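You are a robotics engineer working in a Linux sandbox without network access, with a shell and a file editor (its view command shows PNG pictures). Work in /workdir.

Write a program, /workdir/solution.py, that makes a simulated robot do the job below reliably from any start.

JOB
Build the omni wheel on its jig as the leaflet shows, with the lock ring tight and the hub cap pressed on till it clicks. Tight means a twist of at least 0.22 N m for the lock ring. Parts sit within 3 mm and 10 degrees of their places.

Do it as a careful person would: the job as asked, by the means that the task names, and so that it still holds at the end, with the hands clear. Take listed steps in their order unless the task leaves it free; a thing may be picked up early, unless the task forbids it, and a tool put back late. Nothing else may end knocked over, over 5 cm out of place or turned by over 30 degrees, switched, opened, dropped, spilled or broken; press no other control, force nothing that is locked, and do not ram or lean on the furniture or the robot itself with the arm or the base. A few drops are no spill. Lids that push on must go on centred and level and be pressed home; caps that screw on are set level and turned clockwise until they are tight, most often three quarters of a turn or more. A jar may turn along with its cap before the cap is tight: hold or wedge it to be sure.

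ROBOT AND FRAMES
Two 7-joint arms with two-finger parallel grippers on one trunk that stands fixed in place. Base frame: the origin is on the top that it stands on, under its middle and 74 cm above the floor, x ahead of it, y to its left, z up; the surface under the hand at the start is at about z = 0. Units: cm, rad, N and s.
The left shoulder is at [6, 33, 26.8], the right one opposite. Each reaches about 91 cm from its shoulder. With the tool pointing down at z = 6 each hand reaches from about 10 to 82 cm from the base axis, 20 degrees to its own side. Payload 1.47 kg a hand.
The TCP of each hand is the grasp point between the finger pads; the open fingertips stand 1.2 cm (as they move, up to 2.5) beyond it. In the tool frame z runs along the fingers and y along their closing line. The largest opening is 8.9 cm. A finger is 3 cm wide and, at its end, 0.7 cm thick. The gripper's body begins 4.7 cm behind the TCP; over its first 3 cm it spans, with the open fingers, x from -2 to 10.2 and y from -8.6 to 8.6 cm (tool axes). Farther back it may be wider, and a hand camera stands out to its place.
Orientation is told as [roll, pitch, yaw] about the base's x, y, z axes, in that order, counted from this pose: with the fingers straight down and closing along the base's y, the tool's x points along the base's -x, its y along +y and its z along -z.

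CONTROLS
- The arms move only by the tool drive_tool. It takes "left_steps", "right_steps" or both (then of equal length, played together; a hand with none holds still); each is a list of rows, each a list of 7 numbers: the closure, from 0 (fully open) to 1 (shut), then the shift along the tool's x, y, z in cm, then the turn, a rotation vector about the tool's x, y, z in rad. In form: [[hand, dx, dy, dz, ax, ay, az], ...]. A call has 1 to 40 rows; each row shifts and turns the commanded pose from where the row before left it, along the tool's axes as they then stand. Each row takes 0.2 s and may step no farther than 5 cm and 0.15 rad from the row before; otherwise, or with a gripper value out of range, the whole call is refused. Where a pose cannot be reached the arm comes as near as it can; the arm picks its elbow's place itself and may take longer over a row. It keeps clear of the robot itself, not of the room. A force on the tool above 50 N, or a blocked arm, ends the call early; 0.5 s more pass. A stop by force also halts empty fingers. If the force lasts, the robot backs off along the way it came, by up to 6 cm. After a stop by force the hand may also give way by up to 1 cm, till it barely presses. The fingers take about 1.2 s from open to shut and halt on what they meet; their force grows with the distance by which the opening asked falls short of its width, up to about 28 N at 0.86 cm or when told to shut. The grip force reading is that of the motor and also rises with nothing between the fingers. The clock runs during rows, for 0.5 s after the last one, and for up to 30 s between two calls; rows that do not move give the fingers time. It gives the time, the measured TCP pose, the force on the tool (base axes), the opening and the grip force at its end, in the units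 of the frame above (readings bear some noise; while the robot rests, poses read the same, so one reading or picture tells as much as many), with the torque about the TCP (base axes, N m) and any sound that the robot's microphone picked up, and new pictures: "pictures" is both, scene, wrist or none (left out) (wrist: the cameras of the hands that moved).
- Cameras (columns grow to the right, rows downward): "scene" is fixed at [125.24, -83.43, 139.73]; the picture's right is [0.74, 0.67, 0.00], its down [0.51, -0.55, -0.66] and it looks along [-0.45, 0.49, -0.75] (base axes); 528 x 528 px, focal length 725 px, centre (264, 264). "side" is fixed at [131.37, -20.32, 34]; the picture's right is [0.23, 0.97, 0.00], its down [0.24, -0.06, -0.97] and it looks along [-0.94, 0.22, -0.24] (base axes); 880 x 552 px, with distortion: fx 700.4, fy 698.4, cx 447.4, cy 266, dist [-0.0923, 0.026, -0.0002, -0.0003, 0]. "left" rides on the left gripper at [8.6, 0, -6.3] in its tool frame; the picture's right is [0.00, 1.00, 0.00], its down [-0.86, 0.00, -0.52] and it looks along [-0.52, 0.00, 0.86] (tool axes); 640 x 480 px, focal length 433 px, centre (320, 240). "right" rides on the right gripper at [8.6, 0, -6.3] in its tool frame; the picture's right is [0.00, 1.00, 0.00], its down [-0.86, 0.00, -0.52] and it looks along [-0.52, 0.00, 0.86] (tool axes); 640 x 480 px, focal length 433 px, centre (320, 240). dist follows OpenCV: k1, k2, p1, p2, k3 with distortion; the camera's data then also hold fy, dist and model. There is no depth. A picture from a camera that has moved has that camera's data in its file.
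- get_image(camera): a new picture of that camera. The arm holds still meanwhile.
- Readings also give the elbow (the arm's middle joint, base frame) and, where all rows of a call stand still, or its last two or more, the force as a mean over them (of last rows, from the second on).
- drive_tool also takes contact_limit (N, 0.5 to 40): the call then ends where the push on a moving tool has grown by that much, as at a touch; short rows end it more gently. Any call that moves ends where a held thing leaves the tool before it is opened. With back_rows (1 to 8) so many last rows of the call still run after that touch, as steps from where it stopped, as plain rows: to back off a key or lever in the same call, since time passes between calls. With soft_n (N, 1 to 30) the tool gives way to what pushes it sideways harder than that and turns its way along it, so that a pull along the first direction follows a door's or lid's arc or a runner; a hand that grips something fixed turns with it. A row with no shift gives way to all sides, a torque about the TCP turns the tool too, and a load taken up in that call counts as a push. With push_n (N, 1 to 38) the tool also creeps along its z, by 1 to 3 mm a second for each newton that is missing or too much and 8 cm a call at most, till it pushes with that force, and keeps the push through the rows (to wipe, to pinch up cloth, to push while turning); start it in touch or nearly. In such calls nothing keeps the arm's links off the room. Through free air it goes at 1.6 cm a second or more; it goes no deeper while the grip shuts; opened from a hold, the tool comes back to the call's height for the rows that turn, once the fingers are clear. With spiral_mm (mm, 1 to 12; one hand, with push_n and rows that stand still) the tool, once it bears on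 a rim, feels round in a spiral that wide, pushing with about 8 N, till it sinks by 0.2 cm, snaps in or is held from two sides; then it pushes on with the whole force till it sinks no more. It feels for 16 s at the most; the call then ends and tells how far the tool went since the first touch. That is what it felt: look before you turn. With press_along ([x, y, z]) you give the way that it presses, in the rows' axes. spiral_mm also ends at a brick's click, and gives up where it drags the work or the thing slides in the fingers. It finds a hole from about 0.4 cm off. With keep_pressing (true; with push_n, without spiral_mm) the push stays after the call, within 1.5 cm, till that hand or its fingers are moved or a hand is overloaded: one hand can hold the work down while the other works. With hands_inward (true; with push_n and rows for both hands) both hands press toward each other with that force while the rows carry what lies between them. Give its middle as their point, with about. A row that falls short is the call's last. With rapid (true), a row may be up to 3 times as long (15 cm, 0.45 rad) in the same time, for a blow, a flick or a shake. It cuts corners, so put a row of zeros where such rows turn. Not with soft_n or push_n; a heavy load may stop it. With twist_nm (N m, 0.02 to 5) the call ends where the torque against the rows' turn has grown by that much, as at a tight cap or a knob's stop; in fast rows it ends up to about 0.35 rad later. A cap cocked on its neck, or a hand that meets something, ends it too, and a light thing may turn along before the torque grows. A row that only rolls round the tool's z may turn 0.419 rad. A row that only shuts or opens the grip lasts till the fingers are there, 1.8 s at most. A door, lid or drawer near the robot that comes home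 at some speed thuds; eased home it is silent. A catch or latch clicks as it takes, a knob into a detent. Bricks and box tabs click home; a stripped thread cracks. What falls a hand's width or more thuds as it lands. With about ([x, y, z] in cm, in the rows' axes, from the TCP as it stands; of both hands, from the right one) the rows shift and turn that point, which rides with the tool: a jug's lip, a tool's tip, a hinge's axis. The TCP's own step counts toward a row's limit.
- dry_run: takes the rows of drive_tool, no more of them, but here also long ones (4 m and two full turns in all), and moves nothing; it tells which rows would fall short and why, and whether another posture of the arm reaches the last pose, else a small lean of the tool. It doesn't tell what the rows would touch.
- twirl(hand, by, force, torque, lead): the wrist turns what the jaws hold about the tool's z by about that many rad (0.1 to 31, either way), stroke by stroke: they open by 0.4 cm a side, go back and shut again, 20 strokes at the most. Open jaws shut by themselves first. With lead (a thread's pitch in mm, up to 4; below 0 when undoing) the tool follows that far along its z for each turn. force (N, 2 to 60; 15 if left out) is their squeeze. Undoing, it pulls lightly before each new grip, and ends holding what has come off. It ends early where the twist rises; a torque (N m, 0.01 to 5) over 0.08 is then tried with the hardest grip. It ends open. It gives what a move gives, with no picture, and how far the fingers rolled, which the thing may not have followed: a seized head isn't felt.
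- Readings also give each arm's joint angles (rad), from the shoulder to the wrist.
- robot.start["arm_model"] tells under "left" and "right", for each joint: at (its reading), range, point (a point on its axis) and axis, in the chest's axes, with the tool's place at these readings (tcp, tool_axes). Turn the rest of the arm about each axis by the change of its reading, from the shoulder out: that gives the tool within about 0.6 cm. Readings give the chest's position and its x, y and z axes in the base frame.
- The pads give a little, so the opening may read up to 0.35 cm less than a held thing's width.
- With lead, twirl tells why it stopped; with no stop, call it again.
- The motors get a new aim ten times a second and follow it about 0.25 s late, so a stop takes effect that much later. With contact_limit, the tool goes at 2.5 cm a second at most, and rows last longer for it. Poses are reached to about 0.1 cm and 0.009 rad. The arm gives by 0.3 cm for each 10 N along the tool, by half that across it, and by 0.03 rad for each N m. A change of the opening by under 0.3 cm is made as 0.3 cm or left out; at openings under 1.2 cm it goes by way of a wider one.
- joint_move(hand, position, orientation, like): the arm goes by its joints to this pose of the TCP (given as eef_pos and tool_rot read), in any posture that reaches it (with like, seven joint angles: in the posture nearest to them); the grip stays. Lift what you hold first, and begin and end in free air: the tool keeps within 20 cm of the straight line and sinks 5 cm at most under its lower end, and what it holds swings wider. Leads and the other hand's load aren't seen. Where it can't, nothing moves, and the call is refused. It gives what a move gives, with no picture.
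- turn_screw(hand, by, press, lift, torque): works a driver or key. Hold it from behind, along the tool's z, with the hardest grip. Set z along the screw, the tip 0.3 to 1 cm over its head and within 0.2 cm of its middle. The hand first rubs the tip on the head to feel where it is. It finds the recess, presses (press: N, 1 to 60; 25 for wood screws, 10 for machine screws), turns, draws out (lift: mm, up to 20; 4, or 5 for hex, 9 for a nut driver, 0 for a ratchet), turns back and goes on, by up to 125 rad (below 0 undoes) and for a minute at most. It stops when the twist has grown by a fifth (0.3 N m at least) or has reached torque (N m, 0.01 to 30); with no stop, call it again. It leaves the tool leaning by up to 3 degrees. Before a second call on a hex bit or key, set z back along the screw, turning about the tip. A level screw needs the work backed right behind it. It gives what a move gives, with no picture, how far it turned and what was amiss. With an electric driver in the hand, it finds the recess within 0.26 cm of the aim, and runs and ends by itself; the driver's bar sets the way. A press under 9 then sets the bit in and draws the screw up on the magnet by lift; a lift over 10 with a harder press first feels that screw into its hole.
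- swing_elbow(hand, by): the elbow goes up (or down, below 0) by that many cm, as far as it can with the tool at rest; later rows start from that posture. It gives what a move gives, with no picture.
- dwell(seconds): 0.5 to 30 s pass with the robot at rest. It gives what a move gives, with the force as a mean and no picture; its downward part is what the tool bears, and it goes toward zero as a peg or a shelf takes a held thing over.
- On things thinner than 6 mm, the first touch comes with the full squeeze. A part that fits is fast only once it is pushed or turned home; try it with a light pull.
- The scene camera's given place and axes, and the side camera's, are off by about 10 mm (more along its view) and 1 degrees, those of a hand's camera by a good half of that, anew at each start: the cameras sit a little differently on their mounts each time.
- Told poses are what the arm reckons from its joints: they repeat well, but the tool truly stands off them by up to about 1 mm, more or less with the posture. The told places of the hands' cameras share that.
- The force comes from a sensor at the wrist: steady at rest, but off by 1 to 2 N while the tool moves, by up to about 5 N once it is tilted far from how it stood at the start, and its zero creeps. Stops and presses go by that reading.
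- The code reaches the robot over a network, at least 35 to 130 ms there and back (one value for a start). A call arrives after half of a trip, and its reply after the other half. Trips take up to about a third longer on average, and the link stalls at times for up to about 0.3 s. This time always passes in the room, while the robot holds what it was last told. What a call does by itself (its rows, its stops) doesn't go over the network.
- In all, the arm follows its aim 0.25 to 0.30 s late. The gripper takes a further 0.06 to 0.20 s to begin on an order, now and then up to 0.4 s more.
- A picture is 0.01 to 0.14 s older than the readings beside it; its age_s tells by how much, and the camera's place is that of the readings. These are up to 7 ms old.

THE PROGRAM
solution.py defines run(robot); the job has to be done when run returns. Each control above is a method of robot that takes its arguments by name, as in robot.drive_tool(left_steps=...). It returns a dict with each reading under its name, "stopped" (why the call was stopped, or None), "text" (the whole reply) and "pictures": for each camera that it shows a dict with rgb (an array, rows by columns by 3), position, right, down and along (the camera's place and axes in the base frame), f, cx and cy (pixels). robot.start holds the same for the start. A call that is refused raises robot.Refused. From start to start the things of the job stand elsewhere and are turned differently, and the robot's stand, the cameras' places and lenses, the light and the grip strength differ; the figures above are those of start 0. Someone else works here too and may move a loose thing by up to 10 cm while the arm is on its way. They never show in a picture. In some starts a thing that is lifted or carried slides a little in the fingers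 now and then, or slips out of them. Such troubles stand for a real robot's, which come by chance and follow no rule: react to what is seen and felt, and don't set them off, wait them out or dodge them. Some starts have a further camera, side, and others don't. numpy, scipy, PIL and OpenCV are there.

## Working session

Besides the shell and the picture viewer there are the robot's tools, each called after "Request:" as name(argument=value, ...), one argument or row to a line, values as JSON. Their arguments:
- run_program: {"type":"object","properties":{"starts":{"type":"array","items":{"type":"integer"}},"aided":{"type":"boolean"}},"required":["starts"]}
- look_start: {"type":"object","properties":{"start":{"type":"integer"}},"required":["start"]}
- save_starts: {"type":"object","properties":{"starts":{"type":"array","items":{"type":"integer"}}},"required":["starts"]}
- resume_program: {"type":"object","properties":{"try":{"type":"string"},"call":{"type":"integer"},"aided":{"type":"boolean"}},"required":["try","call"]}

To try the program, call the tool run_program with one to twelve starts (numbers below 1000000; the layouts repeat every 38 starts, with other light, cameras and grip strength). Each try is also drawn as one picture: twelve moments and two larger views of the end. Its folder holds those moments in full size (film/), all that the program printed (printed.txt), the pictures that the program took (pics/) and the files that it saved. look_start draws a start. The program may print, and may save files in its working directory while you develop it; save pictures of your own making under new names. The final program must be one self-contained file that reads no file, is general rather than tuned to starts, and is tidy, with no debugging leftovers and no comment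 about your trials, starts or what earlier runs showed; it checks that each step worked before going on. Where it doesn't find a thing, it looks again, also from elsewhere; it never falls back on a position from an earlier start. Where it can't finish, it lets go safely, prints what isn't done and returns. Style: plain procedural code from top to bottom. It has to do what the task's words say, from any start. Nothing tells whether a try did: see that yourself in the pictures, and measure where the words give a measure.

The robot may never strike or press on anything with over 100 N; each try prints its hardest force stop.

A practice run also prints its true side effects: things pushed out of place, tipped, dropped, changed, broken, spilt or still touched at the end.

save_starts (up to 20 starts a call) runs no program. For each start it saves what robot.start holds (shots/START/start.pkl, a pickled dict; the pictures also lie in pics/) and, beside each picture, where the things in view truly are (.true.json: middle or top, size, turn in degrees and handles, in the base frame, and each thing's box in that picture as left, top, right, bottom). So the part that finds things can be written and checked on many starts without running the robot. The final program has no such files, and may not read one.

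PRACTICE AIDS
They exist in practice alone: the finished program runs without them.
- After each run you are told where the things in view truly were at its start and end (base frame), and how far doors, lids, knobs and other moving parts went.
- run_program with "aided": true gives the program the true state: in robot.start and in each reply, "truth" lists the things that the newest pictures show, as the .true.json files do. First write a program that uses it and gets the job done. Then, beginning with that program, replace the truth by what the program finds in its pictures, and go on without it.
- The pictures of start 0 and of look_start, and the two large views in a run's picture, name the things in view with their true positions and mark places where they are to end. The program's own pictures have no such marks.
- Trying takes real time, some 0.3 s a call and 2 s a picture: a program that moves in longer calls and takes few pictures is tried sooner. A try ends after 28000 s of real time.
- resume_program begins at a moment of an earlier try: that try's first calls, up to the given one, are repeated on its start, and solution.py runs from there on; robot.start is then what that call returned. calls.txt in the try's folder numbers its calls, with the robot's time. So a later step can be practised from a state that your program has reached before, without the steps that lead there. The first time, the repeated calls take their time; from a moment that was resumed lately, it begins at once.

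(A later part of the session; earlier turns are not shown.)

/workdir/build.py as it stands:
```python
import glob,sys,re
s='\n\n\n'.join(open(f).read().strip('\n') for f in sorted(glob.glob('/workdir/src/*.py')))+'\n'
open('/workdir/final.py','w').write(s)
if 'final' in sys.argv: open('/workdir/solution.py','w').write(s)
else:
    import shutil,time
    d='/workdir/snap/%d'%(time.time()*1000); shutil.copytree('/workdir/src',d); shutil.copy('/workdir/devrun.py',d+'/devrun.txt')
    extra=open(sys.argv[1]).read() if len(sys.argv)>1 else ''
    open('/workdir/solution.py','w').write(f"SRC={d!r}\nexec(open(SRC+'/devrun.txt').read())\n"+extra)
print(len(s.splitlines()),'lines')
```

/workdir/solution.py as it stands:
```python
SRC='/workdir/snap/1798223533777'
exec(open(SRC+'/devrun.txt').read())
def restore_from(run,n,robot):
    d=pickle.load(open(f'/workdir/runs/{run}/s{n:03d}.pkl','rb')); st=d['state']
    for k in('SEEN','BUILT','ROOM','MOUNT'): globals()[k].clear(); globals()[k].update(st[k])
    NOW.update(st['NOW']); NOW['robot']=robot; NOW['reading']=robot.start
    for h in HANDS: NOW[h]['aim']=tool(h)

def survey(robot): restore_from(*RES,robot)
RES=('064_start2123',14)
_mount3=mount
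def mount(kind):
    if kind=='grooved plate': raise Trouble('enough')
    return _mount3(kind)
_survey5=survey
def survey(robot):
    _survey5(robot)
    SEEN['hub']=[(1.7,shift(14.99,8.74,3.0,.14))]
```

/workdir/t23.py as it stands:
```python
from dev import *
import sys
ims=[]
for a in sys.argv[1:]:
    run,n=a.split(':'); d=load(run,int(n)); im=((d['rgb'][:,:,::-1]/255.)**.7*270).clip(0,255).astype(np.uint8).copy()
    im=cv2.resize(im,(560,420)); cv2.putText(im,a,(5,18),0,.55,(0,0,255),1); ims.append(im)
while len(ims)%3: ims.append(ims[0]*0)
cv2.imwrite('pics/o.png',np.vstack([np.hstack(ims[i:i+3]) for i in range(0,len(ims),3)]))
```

```bash
cd /workdir && cut -c1-200 runs/064_start2125/log.txt | grep -v "fit fit_round" | grep -v "remeasure" | sed -n '/doesn.t go on/,$p' | head -150; python3 t23.py 064_start2125:74 064_start2125:75 064_start2125:76 064_start2125:81 064_start2125:82 064_start2125:83
```

```text
[337 t=537 r=654] !! roller: it doesn't go on
[343 t=548 r=669]     drive_tool {'contact_limit': 3} (21.13 -7.06 2.81 y-89.9 t0.2) F [0.2, 0.0, -0.8] T [-0.01, 0.01, -0.01] stopped in row 10 (left hand): touch
[345 t=550 r=671] let_go (21.17 -7.11 1.00 y-89.9 t0.1) up 1.00 tool (21.09 -7.07 2.90 y-89.9 t0.2)
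[356 t=566 r=685]   fit judge roller [81, 82, 83] (22.15 8.15 4.30 y-134.5 t0.0) 0.00   err 1.35 4.95 0.00 yaw 29 
[356 t=566 r=685] judge ('roller', 0) False None
[356 t=566 r=685]   fit judge roller [81, 82, 83] (20.79 3.17 4.24 y-74.8 t1.7) 0.94   err -0.01 -0.03 -0.06 yaw -1 
[356 t=566 r=685] judge ('roller', 1) True [-0.07 -0.04 -0.06 -0.    0.03 -0.  ]
[356 t=566 r=685]   fit judge roller [81, 82, 83] (24.55 -0.53 4.30 y-14.5 t0.0) 0.00   err 3.75 -3.73 0.00 yaw -31 
[356 t=566 r=685] judge ('roller', 2) False None
[356 t=566 r=685]   fit judge roller [81, 82, 83] (29.57 0.85 4.30 y45.5 t0.0) 0.00   err 8.77 -2.35 0.00 yaw 29 
[356 t=566 r=685] judge ('roller', 3) False None
[356 t=566 r=685]   fit judge roller [81, 82, 83] (30.87 5.89 4.30 y105.5 t0.0) 0.00   err 3.77 -3.71 0.00 yaw 29 
[356 t=566 r=685] judge ('roller', 4) False None
[356 t=566 r=685]   fit judge roller [81, 82, 83] (27.11 9.56 4.23 y165.2 t0.7) 0.93   err 0.01 -0.04 -0.07 yaw -1 
[356 t=566 r=685] judge ('roller', 5) True [ 0.06 -0.01 -0.07 -0.    0.01 -0.01]
[367 t=580 r=703] hunt roller 0.89 mid [21.23 -6.98  1.23] tilt 49 truth [([21.2, -6.9, 1.3], 90)]
[367 t=580 r=704] hunt roller 0.85 mid [21.3  -6.96  1.6 ] tilt 107 truth [([21.2, -6.9, 1.3], 90)]
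[367 t=580 r=704] polish roller [84, 85, 86] 0.99 mid [21.19 -6.93  1.28] tilt 40 truth [([21.2, -6.9, 1.3], 90)]
[367 t=580 r=705] polish roller [84, 85, 86] 0.99 mid [21.19 -6.93  1.28] tilt 105 truth [([21.2, -6.9, 1.3], 90)]
[376 t=598 r=722] hunt roller 0.97 mid [21.2  -6.91  1.22] tilt 7 truth [([21.2, -6.9, 1.3], 90)]
[376 t=598 r=724] hunt roller 0.98 mid [21.19 -6.94  1.24] tilt 91 truth [([21.2, -6.9, 1.3], 90)]
[376 t=598 r=724] polish roller [87, 88, 89] 0.97 mid [21.19 -6.92  1.25] tilt 4 truth [([21.2, -6.9, 1.3], 90)]
[376 t=598 r=725] polish roller [87, 88, 89] 0.97 mid [21.19 -6.92  1.25] tilt 91 truth [([21.2, -6.9, 1.3], 90)]
[376 t=598 r=725] examine roller mid [21.19 -6.92  1.36] tilt 0 truth [([21.2, -6.9, 1.3], 90)]
[385 t=614 r=739]   fit judge roller [90, 91, 92] (22.15 8.19 4.30 y-134.7 t0.0) 0.00   err -4.95 -1.41 0.00 yaw -31 
[385 t=614 r=739] judge ('roller', 0) False None
[385 t=614 r=739]   fit judge roller [90, 91, 92] (20.79 3.17 4.25 y-74.5 t0.2) 0.95   err -0.01 -0.03 -0.05 yaw -0 
[385 t=614 r=739] judge ('roller', 1) True [-0.02 -0.03 -0.05  0.    0.    0.  ]
[385 t=614 r=739]   fit judge roller [90, 91, 92] (24.53 -0.50 4.30 y-14.7 t0.0) 0.00   err 3.73 -3.70 0.00 yaw -31 
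[385 t=614 r=739] judge ('roller', 2) False None
[385 t=614 r=739]   fit judge roller [90, 91, 92] (29.54 0.88 4.30 y45.3 t0.0) 0.00   err 8.74 -2.32 0.00 yaw 29 
[385 t=614 r=739] judge ('roller', 3) False None
[385 t=614 r=739]   fit judge roller [90, 91, 92] (30.86 5.91 4.30 y105.3 t0.0) 0.00   err 3.76 -3.69 0.00 yaw 29 
[385 t=614 r=739] judge ('roller', 4) False None
[385 t=614 r=739]   fit judge roller [90, 91, 92] (27.10 9.57 4.25 y165.5 t0.5) 0.93   err -0.00 -0.03 -0.05 yaw -1 
[385 t=614 r=739] judge ('roller', 5) True [ 0.06  0.01 -0.05  0.    0.01  0.  ]
[385 t=614 r=739] plan_grip roller (21.19 -6.92 1.36 y90.2 t0.0) left lean -0.00 direct True q [ 1.21  0.22  0.    2.41 -0.    0.51 -0.36]
[389 t=620 r=745] fit_round roller [93] (21.17 -6.93 1.26 y-89.9 t0.0) 0.93 mid [21.17 -6.93  1.26] tilt 0 truth [([21.2, -6.9, 1.3], 90)] [-104.0]
[389 t=620 r=745] plan_grip roller (21.17 -6.93 1.26 y-89.9 t0.0) left lean 0.00 direct True q [ 1.21  0.22  0.    2.41 -0.    0.51 -0.36]
[393 t=624 r=749] fit_round roller [93, 94] (21.17 -6.93 1.25 y-89.9 t0.0) 0.94 mid [21.17 -6.93  1.25] tilt 0 truth [([21.2, -6.9, 1.3], 90)] [-104.0]
[393 t=624 r=749]   fit take roller [94] (21.17 -7.01 1.35 y-89.8 t0.0) 0.96   err -0.03 -0.11 0.05 yaw 0 
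[398 t=630 r=755]   fit take roller [95] (21.22 -7.03 1.35 y-89.9 t0.0) 0.93   err 0.02 -0.13 0.05 yaw 0 
[398 t=630 r=755] seen_in_hand 0.92 ()
[403 t=635 r=762] seen_in_hand 0.79 (0.735632183908046,)
[403 t=635 r=762] check_load [-0.   -0.01 -0.05 -0.   -0.    0.  ] w 2.63
[406 t=639 r=767] seen_in_hand 0.89 (0.735632183908046,)
[406 t=639 r=767] check_load [-0.   -0.   -0.02 -0.   -0.    0.  ] w 2.63
[408 t=642 r=770] bring (30.89 5.84 5.00 y-74.7 t0.0) part (30.91 5.89 5.03 y-74.8 t0.1) q [ 0.82 -0.04  0.01  2.6   0.01  0.59 -0.48]
[410 t=644 r=773] let_go (30.91 5.89 5.03 y-74.8 t0.1) up 1.00 tool (30.85 5.90 13.27 y-74.7 t0.3)
[420 t=658 r=784]   fit judge roller [98, 99, 100] (22.14 8.16 4.30 y-134.7 t0.0) 0.00   err 1.34 4.96 0.00 yaw 29 
[420 t=658 r=784] judge ('roller', 0) False None
[420 t=658 r=784]   fit judge roller [98, 99, 100] (20.78 3.17 4.25 y-73.8 t1.8) 0.88   err -0.02 -0.03 -0.05 yaw 0 
[420 t=658 r=784] judge ('roller', 1) True [-0.05 -0.03 -0.05  0.   -0.03  0.02]
[420 t=658 r=785]   fit judge roller [98, 99, 100] (24.52 -0.53 4.30 y-14.7 t0.0) 0.00   err 3.72 -3.73 0.00 yaw -31 
[420 t=658 r=785] judge ('roller', 2) False None
[420 t=658 r=785]   fit judge roller [98, 99, 100] (29.53 0.84 4.30 y45.3 t0.0) 0.00   err -1.37 -5.06 0.00 yaw 30 
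[420 t=658 r=785] judge ('roller', 3) False None
[420 t=658 r=785]   fit judge roller [98, 99, 100] (30.92 5.88 4.24 y105.7 t1.0) 0.90   err 0.02 -0.02 -0.06 yaw 1 
[420 t=658 r=785] judge ('roller', 4) True [-0.   -0.07 -0.06 -0.    0.02  0.01]
[420 t=658 r=785]   fit judge roller [98, 99, 100] (27.09 9.57 4.24 y165.7 t0.8) 0.86   err -0.01 -0.03 -0.06 yaw -0 
[420 t=658 r=785] judge ('roller', 5) True [ 0.08 -0.02 -0.06  0.    0.01  0.01]
[420 t=658 r=785] mount =========== roller done
[420 t=658 r=785] plan_grip roller (47.45 -11.36 2.35 y0.0 t0.0) left lean 0.00 direct True q [ 0.82  0.68 -0.    1.63  0.    0.84  0.82]
[425 t=664 r=791] fit_round roller [101] (47.16 -11.16 2.35 y-48.8 t0.0) 0.95 mid [ 47.16 -11.16   2.35] tilt 0 truth [([47.1, -11.1, 2.4], 90)] [-104.0]
[425 t=664 r=791] plan_grip roller (47.16 -11.16 2.35 y-48.8 t0.0) left lean 0.00 direct True q [ 0.82  0.67  0.    1.64 -0.    0.83 -0.03]
[429 t=669 r=795] fit_round roller [101, 102] (47.13 -11.17 2.29 y-48.3 t0.0) 0.95 mid [ 47.13 -11.17   2.29] tilt 0 truth [([47.1, -11.1, 2.4], 90)] [-104.0]
[429 t=669 r=795]   fit take roller [102] (47.16 -11.20 2.35 y-48.2 t0.0) 0.97   err 0.06 -0.10 -0.05 yaw -0 
[434 t=675 r=801]   fit take roller [103] (47.15 -11.20 2.35 y-48.3 t0.0) 0.99   err 0.05 -0.10 -0.05 yaw -0 
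[434 t=675 r=801] seen_in_hand 0.98 ()
[438 t=680 r=808] seen_in_hand 0.72 (0.7822222222222223,)
[438 t=680 r=808] check_load [-0.    0.03  0.15  0.   -0.    0.  ] w 2.66
[441 t=685 r=815] seen_in_hand 0.79 (0.7822222222222223,)
[441 t=685 r=815] check_load [-0.    0.05  0.12  0.   -0.    0.  ] w 2.66
[443 t=687 r=818] bring (29.51 0.81 5.00 y-134.6 t0.0) part (29.51 0.78 5.01 y-134.6 t0.2) q [ 0.89  0.05  0.05  2.5   0.    0.59 -1.41]
[445 t=690 r=820] let_go (29.51 0.78 5.01 y-134.6 t0.2) up 1.00 tool (29.41 0.79 13.07 y-134.5 t0.3)
[455 t=703 r=832]   fit judge roller [106, 107, 108] (22.18 8.17 4.30 y-134.7 t0.0) 0.00   err -4.92 -1.43 0.00 yaw -31 
[455 t=703 r=832] judge ('roller', 0) False None
[455 t=703 r=832]   fit judge roller [106, 107, 108] (20.77 3.18 4.21 y-74.3 t1.2) 0.82   err -0.03 -0.02 -0.09 yaw -0 
[455 t=703 r=832] judge ('roller', 1) True [-0.07 -0.08 -0.09  0.   -0.02  0.01]
[455 t=703 r=832]   fit judge roller [106, 107, 108] (24.55 -0.52 4.30 y-14.7 t0.0) 0.00   err -5.05 -1.42 0.00 yaw 30 
[455 t=703 r=832] judge ('roller', 2) False None
[455 t=703 r=832]   fit judge roller [106, 107, 108] (29.62 0.83 4.22 y45.9 t1.0) 0.83   err 0.02 -0.07 -0.08 yaw 1 
[455 t=703 r=832] judge ('roller', 3) True [ 0.02 -0.05 -0.08 -0.   -0.02  0.01]
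[455 t=703 r=832]   fit judge roller [106, 107, 108] (30.92 5.87 4.25 y105.8 t0.1) 0.87   err 0.02 -0.03 -0.05 yaw 1 
[455 t=703 r=832] judge ('roller', 4) True [-0.01 -0.03 -0.05 -0.   -0.    0.01]
[455 t=703 r=832]   fit judge roller [106, 107, 108] (27.09 9.56 4.23 y165.5 t0.8) 0.89   err -0.01 -0.04 -0.07 yaw -0 
[455 t=703 r=832] judge ('roller', 5) True [ 0.11  0.   -0.07 -0.    0.01  0.  ]
[455 t=703 r=832] mount =========== roller done
[455 t=703 r=832] plan_grip roller (44.68 -24.26 2.35 y0.0 t0.0) left lean 0.00 direct True q [ 0.98  1.    0.    1.05 -0.    1.09  0.98]
[460 t=710 r=839] fit_round roller [109] (45.01 -23.73 2.31 y-49.0 t0.0) 0.95 mid [ 45.01 -23.73   2.31] tilt 0 truth [([45.0, -23.7, 2.4], 90)] [-104.0]
[460 t=710 r=839] plan_grip roller (45.01 -23.73 2.31 y-49.0 t0.0) left lean 0.00 direct True q [ 0.97  0.99  0.    1.07 -0.    1.08  0.11]
[464 t=715 r=843] fit_round roller [109, 110] (44.98 -23.74 2.28 y-48.4 t0.0) 0.96 mid [ 44.98 -23.74   2.28] tilt 0 truth [([45.0, -23.7, 2.4], 90)] [-104.0]
[464 t=715 r=843]   fit take roller [110] (45.01 -23.78 2.35 y-48.2 t0.0) 0.97   err 0.01 -0.08 -0.05 yaw -0 
[469 t=721 r=849]   fit take roller [111] (45.09 -23.81 2.35 y-48.2 t0.0) 0.92   err 0.09 -0.11 -0.05 yaw -0 
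[469 t=721 r=849] seen_in_hand 0.97 ()
[475 t=728 r=859] seen_in_hand 0.81 (0.7733333333333334,)
[475 t=728 r=859] check_load [-0.   -0.1   0.01 -0.    0.    0.  ] w 2.66
[478 t=732 r=864] seen_in_hand 0.82 (0.7733333333333334,)
[478 t=732 r=864] check_load [-0.   -0.11  0.03 -0.    0.    0.  ] w 2.66
[480 t=734 r=867] bring (22.18 8.21 5.00 y45.3 t0.0) part (22.21 8.20 5.00 y45.1 t0.3) q [ 0.94 -0.28  0.07  2.85  0.03  0.58  1.77]
[482 t=737 r=869] let_go (22.21 8.20 5.00 y45.1 t0.3) up 1.00 tool (22.04 8.21 13.24 y45.1 t0.3)
[492 t=750 r=880]   fit judge roller [114, 115, 116] (22.05 8.11 4.25 y-136.0 t0.8) 0.82   err 0.05 -0.09 -0.05 yaw -1 
[492 t=750 r=880] judge ('roller', 0) True [ 0.06 -0.05 -0.05  0.    0.01 -0.02]
[492 t=750 r=881]   fit judge roller [114, 115, 116] (20.77 3.16 4.21 y-74.0 t1.8) 0.89   err -0.03 -0.04 -0.09 yaw -0 
[492 t=750 r=881] judge ('roller', 1) True [-0.07 -0.01 -0.09  0.   -0.03  0.01]
[492 t=750 r=881]   fit judge roller [114, 115, 116] (24.49 -0.57 4.30 y-14.8 t0.0) 0.00   err 3.69 -3.77 0.00 yaw -31 
[492 t=750 r=881] judge ('roller', 2) False None
[492 t=750 r=881]   fit judge roller [114, 115, 116] (29.62 0.82 4.21 y45.7 t0.8) 0.82   err 0.02 -0.08 -0.09 yaw 1 
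[492 t=750 r=881] judge ('roller', 3) True [ 0.09 -0.06 -0.09  0.   -0.01  0.01]
[492 t=750 r=881]   fit judge roller [114, 115, 116] (30.92 5.87 4.23 y105.5 t1.3) 0.89   err 0.02 -0.03 -0.07 yaw 0 
[492 t=750 r=881] judge ('roller', 4) True [ 0.03 -0.09 -0.07 -0.    0.02  0.  ]
[492 t=750 r=881]   fit judge roller [114, 115, 116] (27.09 9.56 4.22 y165.5 t1.1) 0.90   err -0.01 -0.04 -0.08 yaw -1 
[492 t=750 r=881] judge ('roller', 5) True [ 0.08 -0.06 -0.08  0.    0.02  0.  ]
[492 t=750 r=881] mount =========== roller done
[492 t=750 r=881] plan_grip roller (48.84 -20.14 2.35 y0.0 t0.0) left lean -0.00 direct True q [ 0.89  0.96 -0.    1.12  0.    1.06 -2.25]
[497 t=758 r=888] fit_round roller [117] (48.71 -20.41 2.24 y-47.6 t0.0) 0.92 mid [ 48.71 -20.41   2.24] tilt 0 truth [([48.7, -20.3, 2.4], 90)] [-104.0]
[497 t=758 r=888] plan_grip roller (48.71 -20.41 2.24 y-47.6 t0.0) left lean 0.00 direct True q [ 0.9   0.97  0.    1.11 -0.    1.06  0.07]
[501 t=764 r=892] fit_round roller [117, 118] (48.72 -20.41 2.23 y-48.0 t0.0) 0.94 mid [ 48.72 -20.41   2.23] tilt 0 truth [([48.7, -20.3, 2.4], 90)] [-104.0]
[501 t=764 r=893]   fit take roller [118] (48.78 -20.47 2.35 y-48.0 t0.0) 0.94   err 0.08 -0.17 -0.05 yaw -0 
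[506 t=770 r=898]   fit take roller [119] (48.78 -20.50 2.35 y-48.0 t0.0) 0.96   err 0.08 -0.20 -0.05 yaw 1 
[506 t=770 r=898] seen_in_hand 0.98 ()
[511 t=778 r=907] seen_in_hand 0.79 (0.7824175824175824,)
[511 t=778 r=907] check_load [ 0.   -0.04  0.12  0.    0.    0.  ] w 2.66
[514 t=782 r=913] seen_in_hand 0.76 (0.7824175824175824,)
[514 t=782 r=913] check_load [-0.    0.01  0.1   0.    0.    0.  ] w 2.66
[516 t=785 r=916] bring (24.44 -0.52 5.00 y165.2 t0.0) part (24.49 -0.48 5.00 y165.0 t0.1) q [ 0.99  0.    0.08  2.55 -0.    0.58 -2.33]
[518 t=787 r=919] let_go (24.49 -0.48 5.00 y165.0 t0.1) up 1.00 tool (24.54 -0.55 13.14 y165.3 t0.1)
[528 t=800 r=930]   fit judge roller [122, 123, 124] (22.02 8.05 4.25 y-132.5 t0.6) 0.90   err 0.02 -0.05 -0.05 yaw 2 
[528 t=800 r=930] judge ('roller', 0) True [ 0.08 -0.03 -0.05  0.   -0.01  0.02]
[528 t=800 r=930]   fit judge roller [122, 123, 124] (20.82 3.05 4.23 y-73.6 t0.6) 0.96   err 0.02 -0.05 -0.07 yaw 0 
[528 t=800 r=930] judge ('roller', 1) True [-0.03 -0.05 -0.07  0.   -0.01  0.  ]
[528 t=800 r=930]   fit judge roller [122, 123, 124] (24.66 -0.57 4.24 y-14.0 t1.1) 0.97   err 0.06 -0.07 -0.06 yaw 0 
[528 t=800 r=930] judge ('roller', 2) True [ 0.02 -0.01 -0.06 -0.   -0.02 -0.01]
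[528 t=800 r=930]   fit judge roller [122, 123, 124] (29.70 0.87 4.22 y46.0 t2.2) 0.79   err -0.00 -0.03 -0.08 yaw -0 
[528 t=800 r=930] judge ('roller', 3) True [ 0.03 -0.08 -0.08 -0.    0.04 -0.01]
[528 t=800 r=930]   fit judge roller [122, 123, 124] (30.91 5.93 4.22 y106.6 t1.1) 0.89   err 0.01 -0.07 -0.08 yaw 1 
[528 t=800 r=930] judge ('roller', 4) True [-0.05 -0.05 -0.08  0.   -0.02  0.  ]
[528 t=800 r=930]   fit judge roller [122, 123, 124] (27.03 9.57 4.23 y166.2 t1.1) 0.96   err 0.03 -0.03 -0.07 yaw 0 
[528 t=800 r=930] judge ('roller', 5) True [ 0.06  0.   -0.07  0.    0.02 -0.  ]
[528 t=800 r=930] mount =========== roller done
[528 t=800 r=932] plan_grip cover plate (17.92 24.17 0.00 y45.8 t0.0) right lean 0.00 direct True q [ 1.37  0.64  0.    1.75 -0.    0.76  0.57]
[538 t=820 r=946] fit_round cover plate [125] (18.00 24.70 0.00 y48.1 t0.0) 0.93 mid [18.  24.7  0.7] tilt 0 truth [([18.0, 24.6, 0.7], 0)] [-72.0]
[538 t=820 r=947] plan_grip cover plate (18.00 24.70 0.00 y48.1 t0.0) right lean -0.00 direct True q [ 1.37  0.65  0.    1.72 -0.    0.77  2.62]
[543 t=829 r=953] fit_round cover plate [125, 126] (17.95 24.65 -0.12 y48.1 t0.0) 0.90 mid [17.95 24.65  0.58] tilt 0 truth [([18.0, 24.6, 0.7], 0)] [-72.0]
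[543 t=829 r=953]   fit take cover plate [126] (17.96 24.56 0.00 y48.1 t0.0) 0.91   err -0.04 -0.04 0.00 yaw 0 
[548 t=835 r=958]   fit take cover plate [127] (17.95 24.54 0.00 y48.1 t0.0) 0.86   err -0.05 -0.16 0.00 yaw 0 
[548 t=835 r=958] seen_in_hand 0.90 ()
[552 t=840 r=963] seen_in_hand 0.73 (0.7227191413237926,)
[552 t=840 r=963] check_load [ 0.   -0.   -0.17  0.   -0.   -0.  ] w 4.29
[555 t=843 r=969] seen_in_hand 0.68 (0.7227191413237926,)
```

View /workdir/pics/o.png

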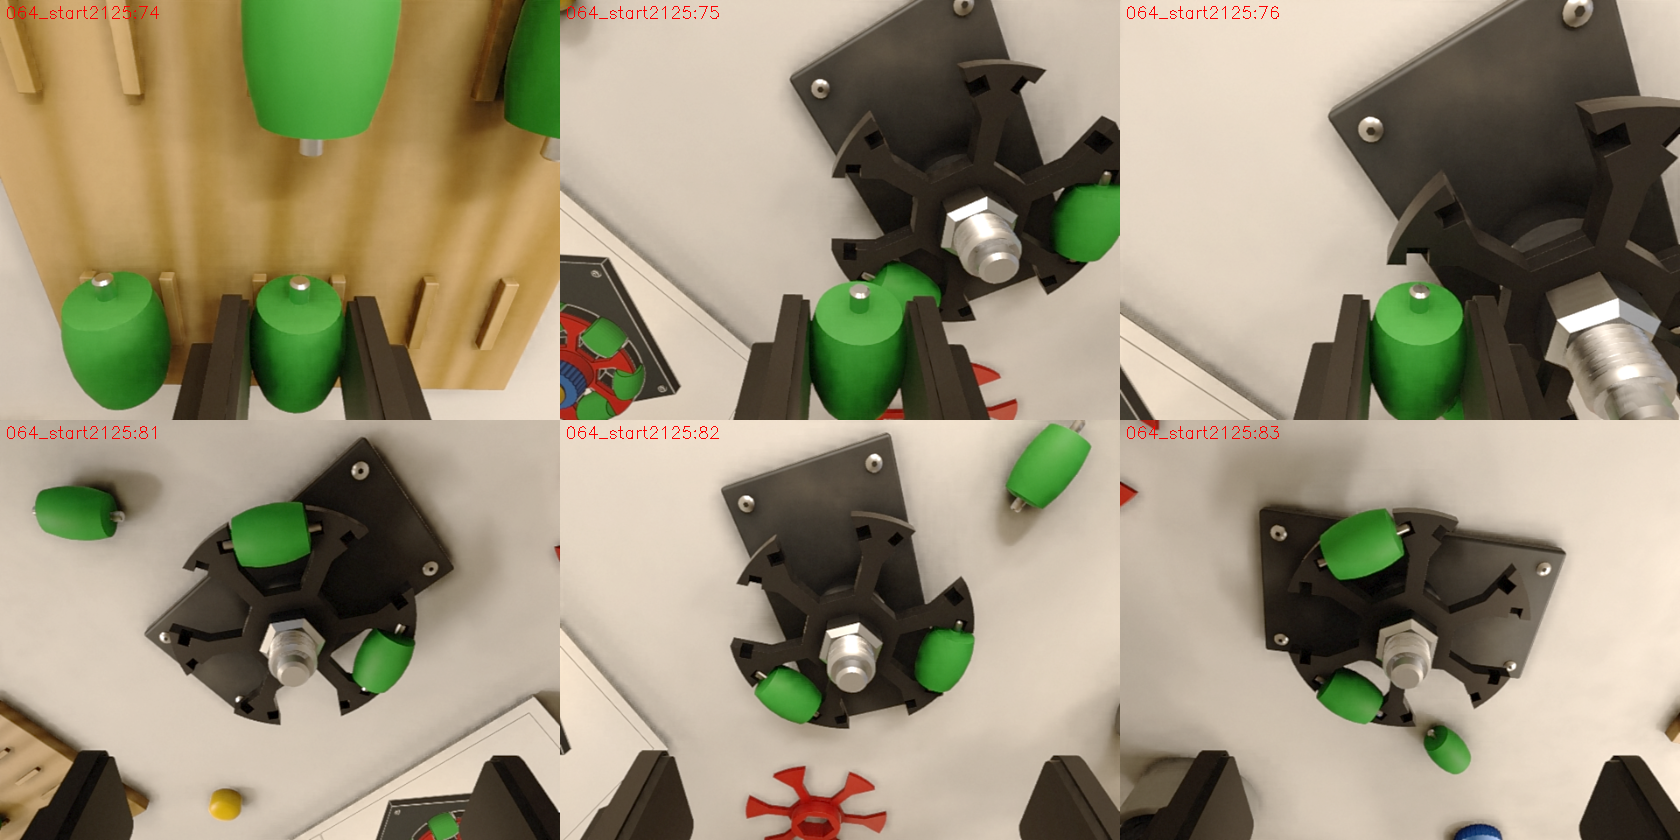

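```bash
cd /workdir && cut -c1-200 runs/064_start2125/log.txt | grep -v "fit fit_round" | grep -v "remeasure" | sed -n '/^\[552 /,$p' | grep -v "judge roller\|judge ('roller'" | head -90
```

```text
[552 t=840 r=963] seen_in_hand 0.73 (0.7227191413237926,)
[552 t=840 r=963] check_load [ 0.   -0.   -0.17  0.   -0.   -0.  ] w 4.29
[555 t=843 r=969] seen_in_hand 0.68 (0.7227191413237926,)
[555 t=843 r=969] check_load [-0.03  0.01 -0.2   0.   -0.   -0.  ] w 4.29
[557 t=850 r=976]     drive_tool {'contact_limit': 4} (25.83 4.61 8.71 y-48.7 t0.3) F [0.4, 0.1, 0.4] T [-0.05, 0.03, 0.0] stopped in row 15 (right hand): touch
[558 t=862 r=996]     drive_tool {'push_n': 6, 'spiral_mm': 4} (25.74 4.50 8.04 y-46.2 t1.3) F [0.5, 0.6, 1.6] T [-0.03, -0.04, 0.01] stopped in row 6 (right hand): it sank and bears again, or is held
[558 t=862 r=996] bring (25.74 4.60 4.60 y71.1 t0.0) part (25.76 4.46 4.97 y73.7 t1.3) q [ 1.09  0.09 -0.    2.41 -0.04  0.63  1.93]
[560 t=864 r=998] let_go (25.76 4.46 4.97 y73.7 t1.3) up 1.00 tool (25.57 4.56 14.03 y-46.3 t1.4)
[570 t=876 r=1007]   fit judge cover plate [130, 131, 132] (25.80 4.51 4.95 y133.7 t3.3) 0.65   err -0.00 -0.09 0.45 yaw -0 tilt 4 
[570 t=876 r=1007] judge cover plate False [-0.1   0.01  0.35 -0.02  0.05  0.05]
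[570 t=876 r=1007] !! cover plate: it isn't home
[579 t=886 r=1020] hunt cover plate 0.89 mid [25.74  4.59  5.66] tilt 3 truth [([25.8, 4.6, 5.7], 4)]
[579 t=886 r=1021] polish cover plate [133, 134, 135] 0.66 mid [25.76  4.54  5.67] tilt 3 truth [([25.8, 4.6, 5.7], 4)]
[588 t=902 r=1036] hunt cover plate 0.92 mid [25.81  4.55  5.57] tilt 3 truth [([25.8, 4.6, 5.7], 4)]
[588 t=902 r=1038] polish cover plate [136, 137, 138] 0.69 mid [25.79  4.5   5.66] tilt 3 truth [([25.8, 4.6, 5.7], 4)]
[588 t=902 r=1038] examine cover plate mid [25.79  4.5   5.66] tilt 3 truth [([25.8, 4.6, 5.7], 4)]
[588 t=902 r=1038] plan_grip cover plate (25.82 4.48 4.96 y73.7 t3.0) right lean 0.00 direct True q [ 1.15  0.1  -0.04  2.4  -0.08  0.64 -1.16]
[599 t=931 r=1064]     drive_tool {'contact_limit': 3} (21.98 -10.46 2.82 y120.2 t0.2) F [0.3, -0.1, 0.2] T [0.02, 0.06, 0.0] stopped in row 10 (right hand): touch
[601 t=933 r=1066] let_go (22.00 -10.46 -0.03 y60.0 t0.1) up 1.00 tool (21.97 -10.48 3.03 y120.2 t0.2)
[612 t=947 r=1079] plan_grip cover plate (22.00 -10.46 -0.00 y60.0 t0.0) right lean -0.00 direct True q [ 0.95 -0.17  0.    2.93  0.    0.38  2.  ]
[616 t=952 r=1084] fit_round cover plate [142] (21.95 -10.44 0.00 y0.4 t0.0) 0.96 mid [ 21.95 -10.44   0.7 ] tilt 0 truth [([22.0, -10.4, 0.7], 0)] [-60.0]
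[616 t=952 r=1084] plan_grip cover plate (21.95 -10.44 0.00 y0.4 t0.0) right lean 0.00 direct True q [ 0.96 -0.17 -0.    2.93  0.    0.38  0.95]
[620 t=958 r=1088] fit_round cover plate [142, 143] (21.95 -10.42 -0.06 y0.4 t0.0) 0.94 mid [ 21.95 -10.42   0.64] tilt 0 truth [([22.0, -10.4, 0.7], 0)] [-60.0]
[620 t=958 r=1088]   fit take cover plate [143] (22.00 -10.43 0.00 y0.4 t0.0) 0.90   err -0.00 -0.03 0.00 yaw 0 
[625 t=964 r=1094]   fit take cover plate [144] (22.04 -10.44 0.00 y0.4 t0.0) 0.83   err 0.04 -0.04 0.00 yaw 0 
[625 t=964 r=1094] seen_in_hand 0.88 ()
[629 t=969 r=1100] seen_in_hand 0.75 (0.7051327433628319,)
[629 t=969 r=1100] check_load [ 0.   -0.    0.01  0.    0.   -0.  ] w 4.29
[632 t=973 r=1106] seen_in_hand 0.71 (0.7051327433628319,)
[632 t=973 r=1106] check_load [-0.    0.04  0.05  0.    0.   -0.  ] w 4.29
[634 t=978 r=1115]     drive_tool {'contact_limit': 4} (25.83 4.62 7.44 y14.8 t0.1) F [0.3, 0.0, 0.9] T [0.05, 0.0, -0.02] stopped in row 19 (right hand): touch
[634 t=978 r=1115] bring (25.82 4.60 4.60 y15.1 t0.0) part (25.86 4.64 4.63 y14.9 t0.2) q [ 0.94  0.12  0.14  2.4  -0.03  0.63  0.85]
[636 t=981 r=1117] let_go (25.86 4.64 4.63 y14.9 t0.2) up 1.00 tool (25.79 4.59 13.51 y14.8 t0.2)
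[646 t=994 r=1129]   fit judge cover plate [147, 148, 149] (25.79 4.58 4.54 y134.8 t0.4) 0.64   err -0.01 -0.02 -0.06 yaw -0 
[646 t=994 r=1129] judge cover plate True [-0.    0.03 -0.06 -0.   -0.01 -0.01]
[646 t=994 r=1129] mount =========== cover plate done
[646 t=994 r=1130] plan_grip lock ring (16.12 -20.01 0.00 y0.0 t0.0) left lean 0.00 direct True q [ 1.38  0.52  0.    1.96 -0.    0.66  1.38]
[656 t=1012 r=1145] fit_round lock ring [150] (16.18 -20.01 0.00 y0.0 t0.0) 1.00 mid [ 16.18 -20.01   0.56] tilt 0 truth [([16.1, -20.0, 0.6], 0)] [71.0]
[656 t=1012 r=1145] plan_grip lock ring (16.18 -20.01 0.00 y0.0 t0.0) left lean 0.00 direct True q [ 1.38  0.52  0.    1.96 -0.    0.66  1.38]
[660 t=1016 r=1148] fit_round lock ring [150, 151] (16.12 -20.02 -0.16 y0.0 t0.0) 1.00 mid [ 16.12 -20.02   0.4 ] tilt 0 truth [([16.1, -20.0, 0.6], 0)] [71.0]
[660 t=1016 r=1148]   fit take lock ring [151] (16.24 -20.02 0.00 y0.0 t0.0) 0.96   err 0.14 -0.02 0.00 
[665 t=1022 r=1154]   fit take lock ring [152] (16.24 -20.06 0.00 y0.0 t0.0) 0.75   err 0.14 -0.06 0.00 
[665 t=1022 r=1154] seen_in_hand 0.99 ()
[669 t=1026 r=1159] seen_in_hand 0.98 (0.7883211678832117,)
[669 t=1026 r=1159] check_load [ 0.   -0.03  0.03  0.    0.   -0.  ] w 4.44
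[672 t=1029 r=1164] seen_in_hand 0.98 (0.7883211678832117,)
[672 t=1029 r=1164] check_load [ 0.   -0.03  0.04  0.    0.   -0.  ] w 4.44
[674 t=1033 r=1171]     drive_tool {'contact_limit': 4} (25.94 4.67 9.48 y29.9 t0.1) F [0.7, 0.7, 0.1] T [-0.08, 0.04, -0.01] stopped in row 10 (left hand): touch
[674 t=1033 r=1171] bring (25.86 4.57 6.90 y29.7 t0.0) part (25.93 4.61 6.94 y29.8 t0.2) q [ 0.91 -0.18  0.05  2.66  0.02  0.66  1.47]
[714 t=1141 r=1438]     twirl {} (25.81 4.58 8.59 y-120.1 t0.2) F [0.1, 0.3, -0.7] T [-0.05, 0.01, 0.0] fingers rolled: 5.027 | strokes: 4 | stopped: the twist at the wrist rose to the torque asked fo
[726 t=1156 r=1450]   fit judge lock ring [155, 156, 157] (25.85 4.53 5.96 y134.7 t0.6) 0.90   err 0.05 -0.07 -0.04 
[726 t=1156 r=1450] judge lock ring True [-0.02  0.04 -0.04 -0.    0.01  0.  ]
[726 t=1156 r=1450] mount =========== lock ring done
[726 t=1156 r=1451] plan_grip hub cap (45.51 0.57 0.00 y0.0 t0.0) left lean 0.00 direct True q [ 0.69  0.45 -0.    2.08  0.    0.62  0.16]
[730 t=1162 r=1456] fit_round hub cap [158] (45.83 0.38 0.00 y0.0 t0.0) 0.94 mid [45.83  0.38  0.75] tilt 0 truth [([45.7, 0.5, 0.8], 0)] [104.0]
[730 t=1162 r=1456] plan_grip hub cap (45.83 0.38 0.00 y0.0 t0.0) left lean 0.00 direct True q [0.69 0.45 0.   2.06 0.   0.62 0.16]
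[734 t=1166 r=1460] fit_round hub cap [158, 159] (45.80 0.40 -0.08 y0.0 t0.0) 0.96 mid [45.8   0.4   0.67] tilt 0 truth [([45.7, 0.5, 0.8], 0)] [104.0]
[734 t=1166 r=1460]   fit take hub cap [159] (45.85 0.38 0.00 y0.0 t0.0) 0.98   err 0.15 -0.12 0.00 
[739 t=1172 r=1465]   fit take hub cap [160] (45.83 0.41 0.00 y0.0 t0.0) 0.91   err 0.03 -0.09 0.00 
[739 t=1172 r=1465] seen_in_hand 0.97 ()
[743 t=1176 r=1471] seen_in_hand 1.00 (0.78,)
[743 t=1176 r=1471] check_load [ 0.01  0.02 -0.03  0.   -0.   -0.  ] w 2.77
[746 t=1179 r=1475] seen_in_hand 0.91 (0.78,)
[746 t=1179 r=1475] check_load [ 0.03  0.06 -0.05  0.   -0.   -0.  ] w 2.77
[748 t=1182 r=1478] bring (25.89 4.47 8.00 y-15.3 t0.0) part (25.92 4.51 7.63 y-15.3 t0.1) q [ 0.94 -0.2   0.03  2.64  0.01  0.7   0.17]
[749 t=1184 r=1482]     drive_tool {'push_n': 10} (25.91 4.43 10.29 y-45.2 t0.4) F [-3.0, 4.6, 10.4] T [0.08, 0.07, 0.0] heard: snap
[752 t=1188 r=1486] let_go (25.92 4.48 7.37 y-15.3 t0.2) up 1.00 tool (25.96 4.32 16.25 y-45.1 t0.2)
[752 t=1188 r=1486] mount =========== hub cap done
[753 t=1189 r=1487] !! The wheel is built.
[753 t=1189 r=1487] end
```

```bash
cd /workdir && python3 build.py && cat summ.py
```

```text
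1915 lines
import sys,glob,re
for d in sorted(glob.glob('/workdir/runs/%s_*'%sys.argv[1])):
    L=open(d+'/log.txt').read().split('\n'); print('==',d.split('/')[-1])
    for l in L:
        if '!!' in l or '] examine' in l: print('  ',re.sub(r' t=\d+ r=\d+','',l)[:150])
```

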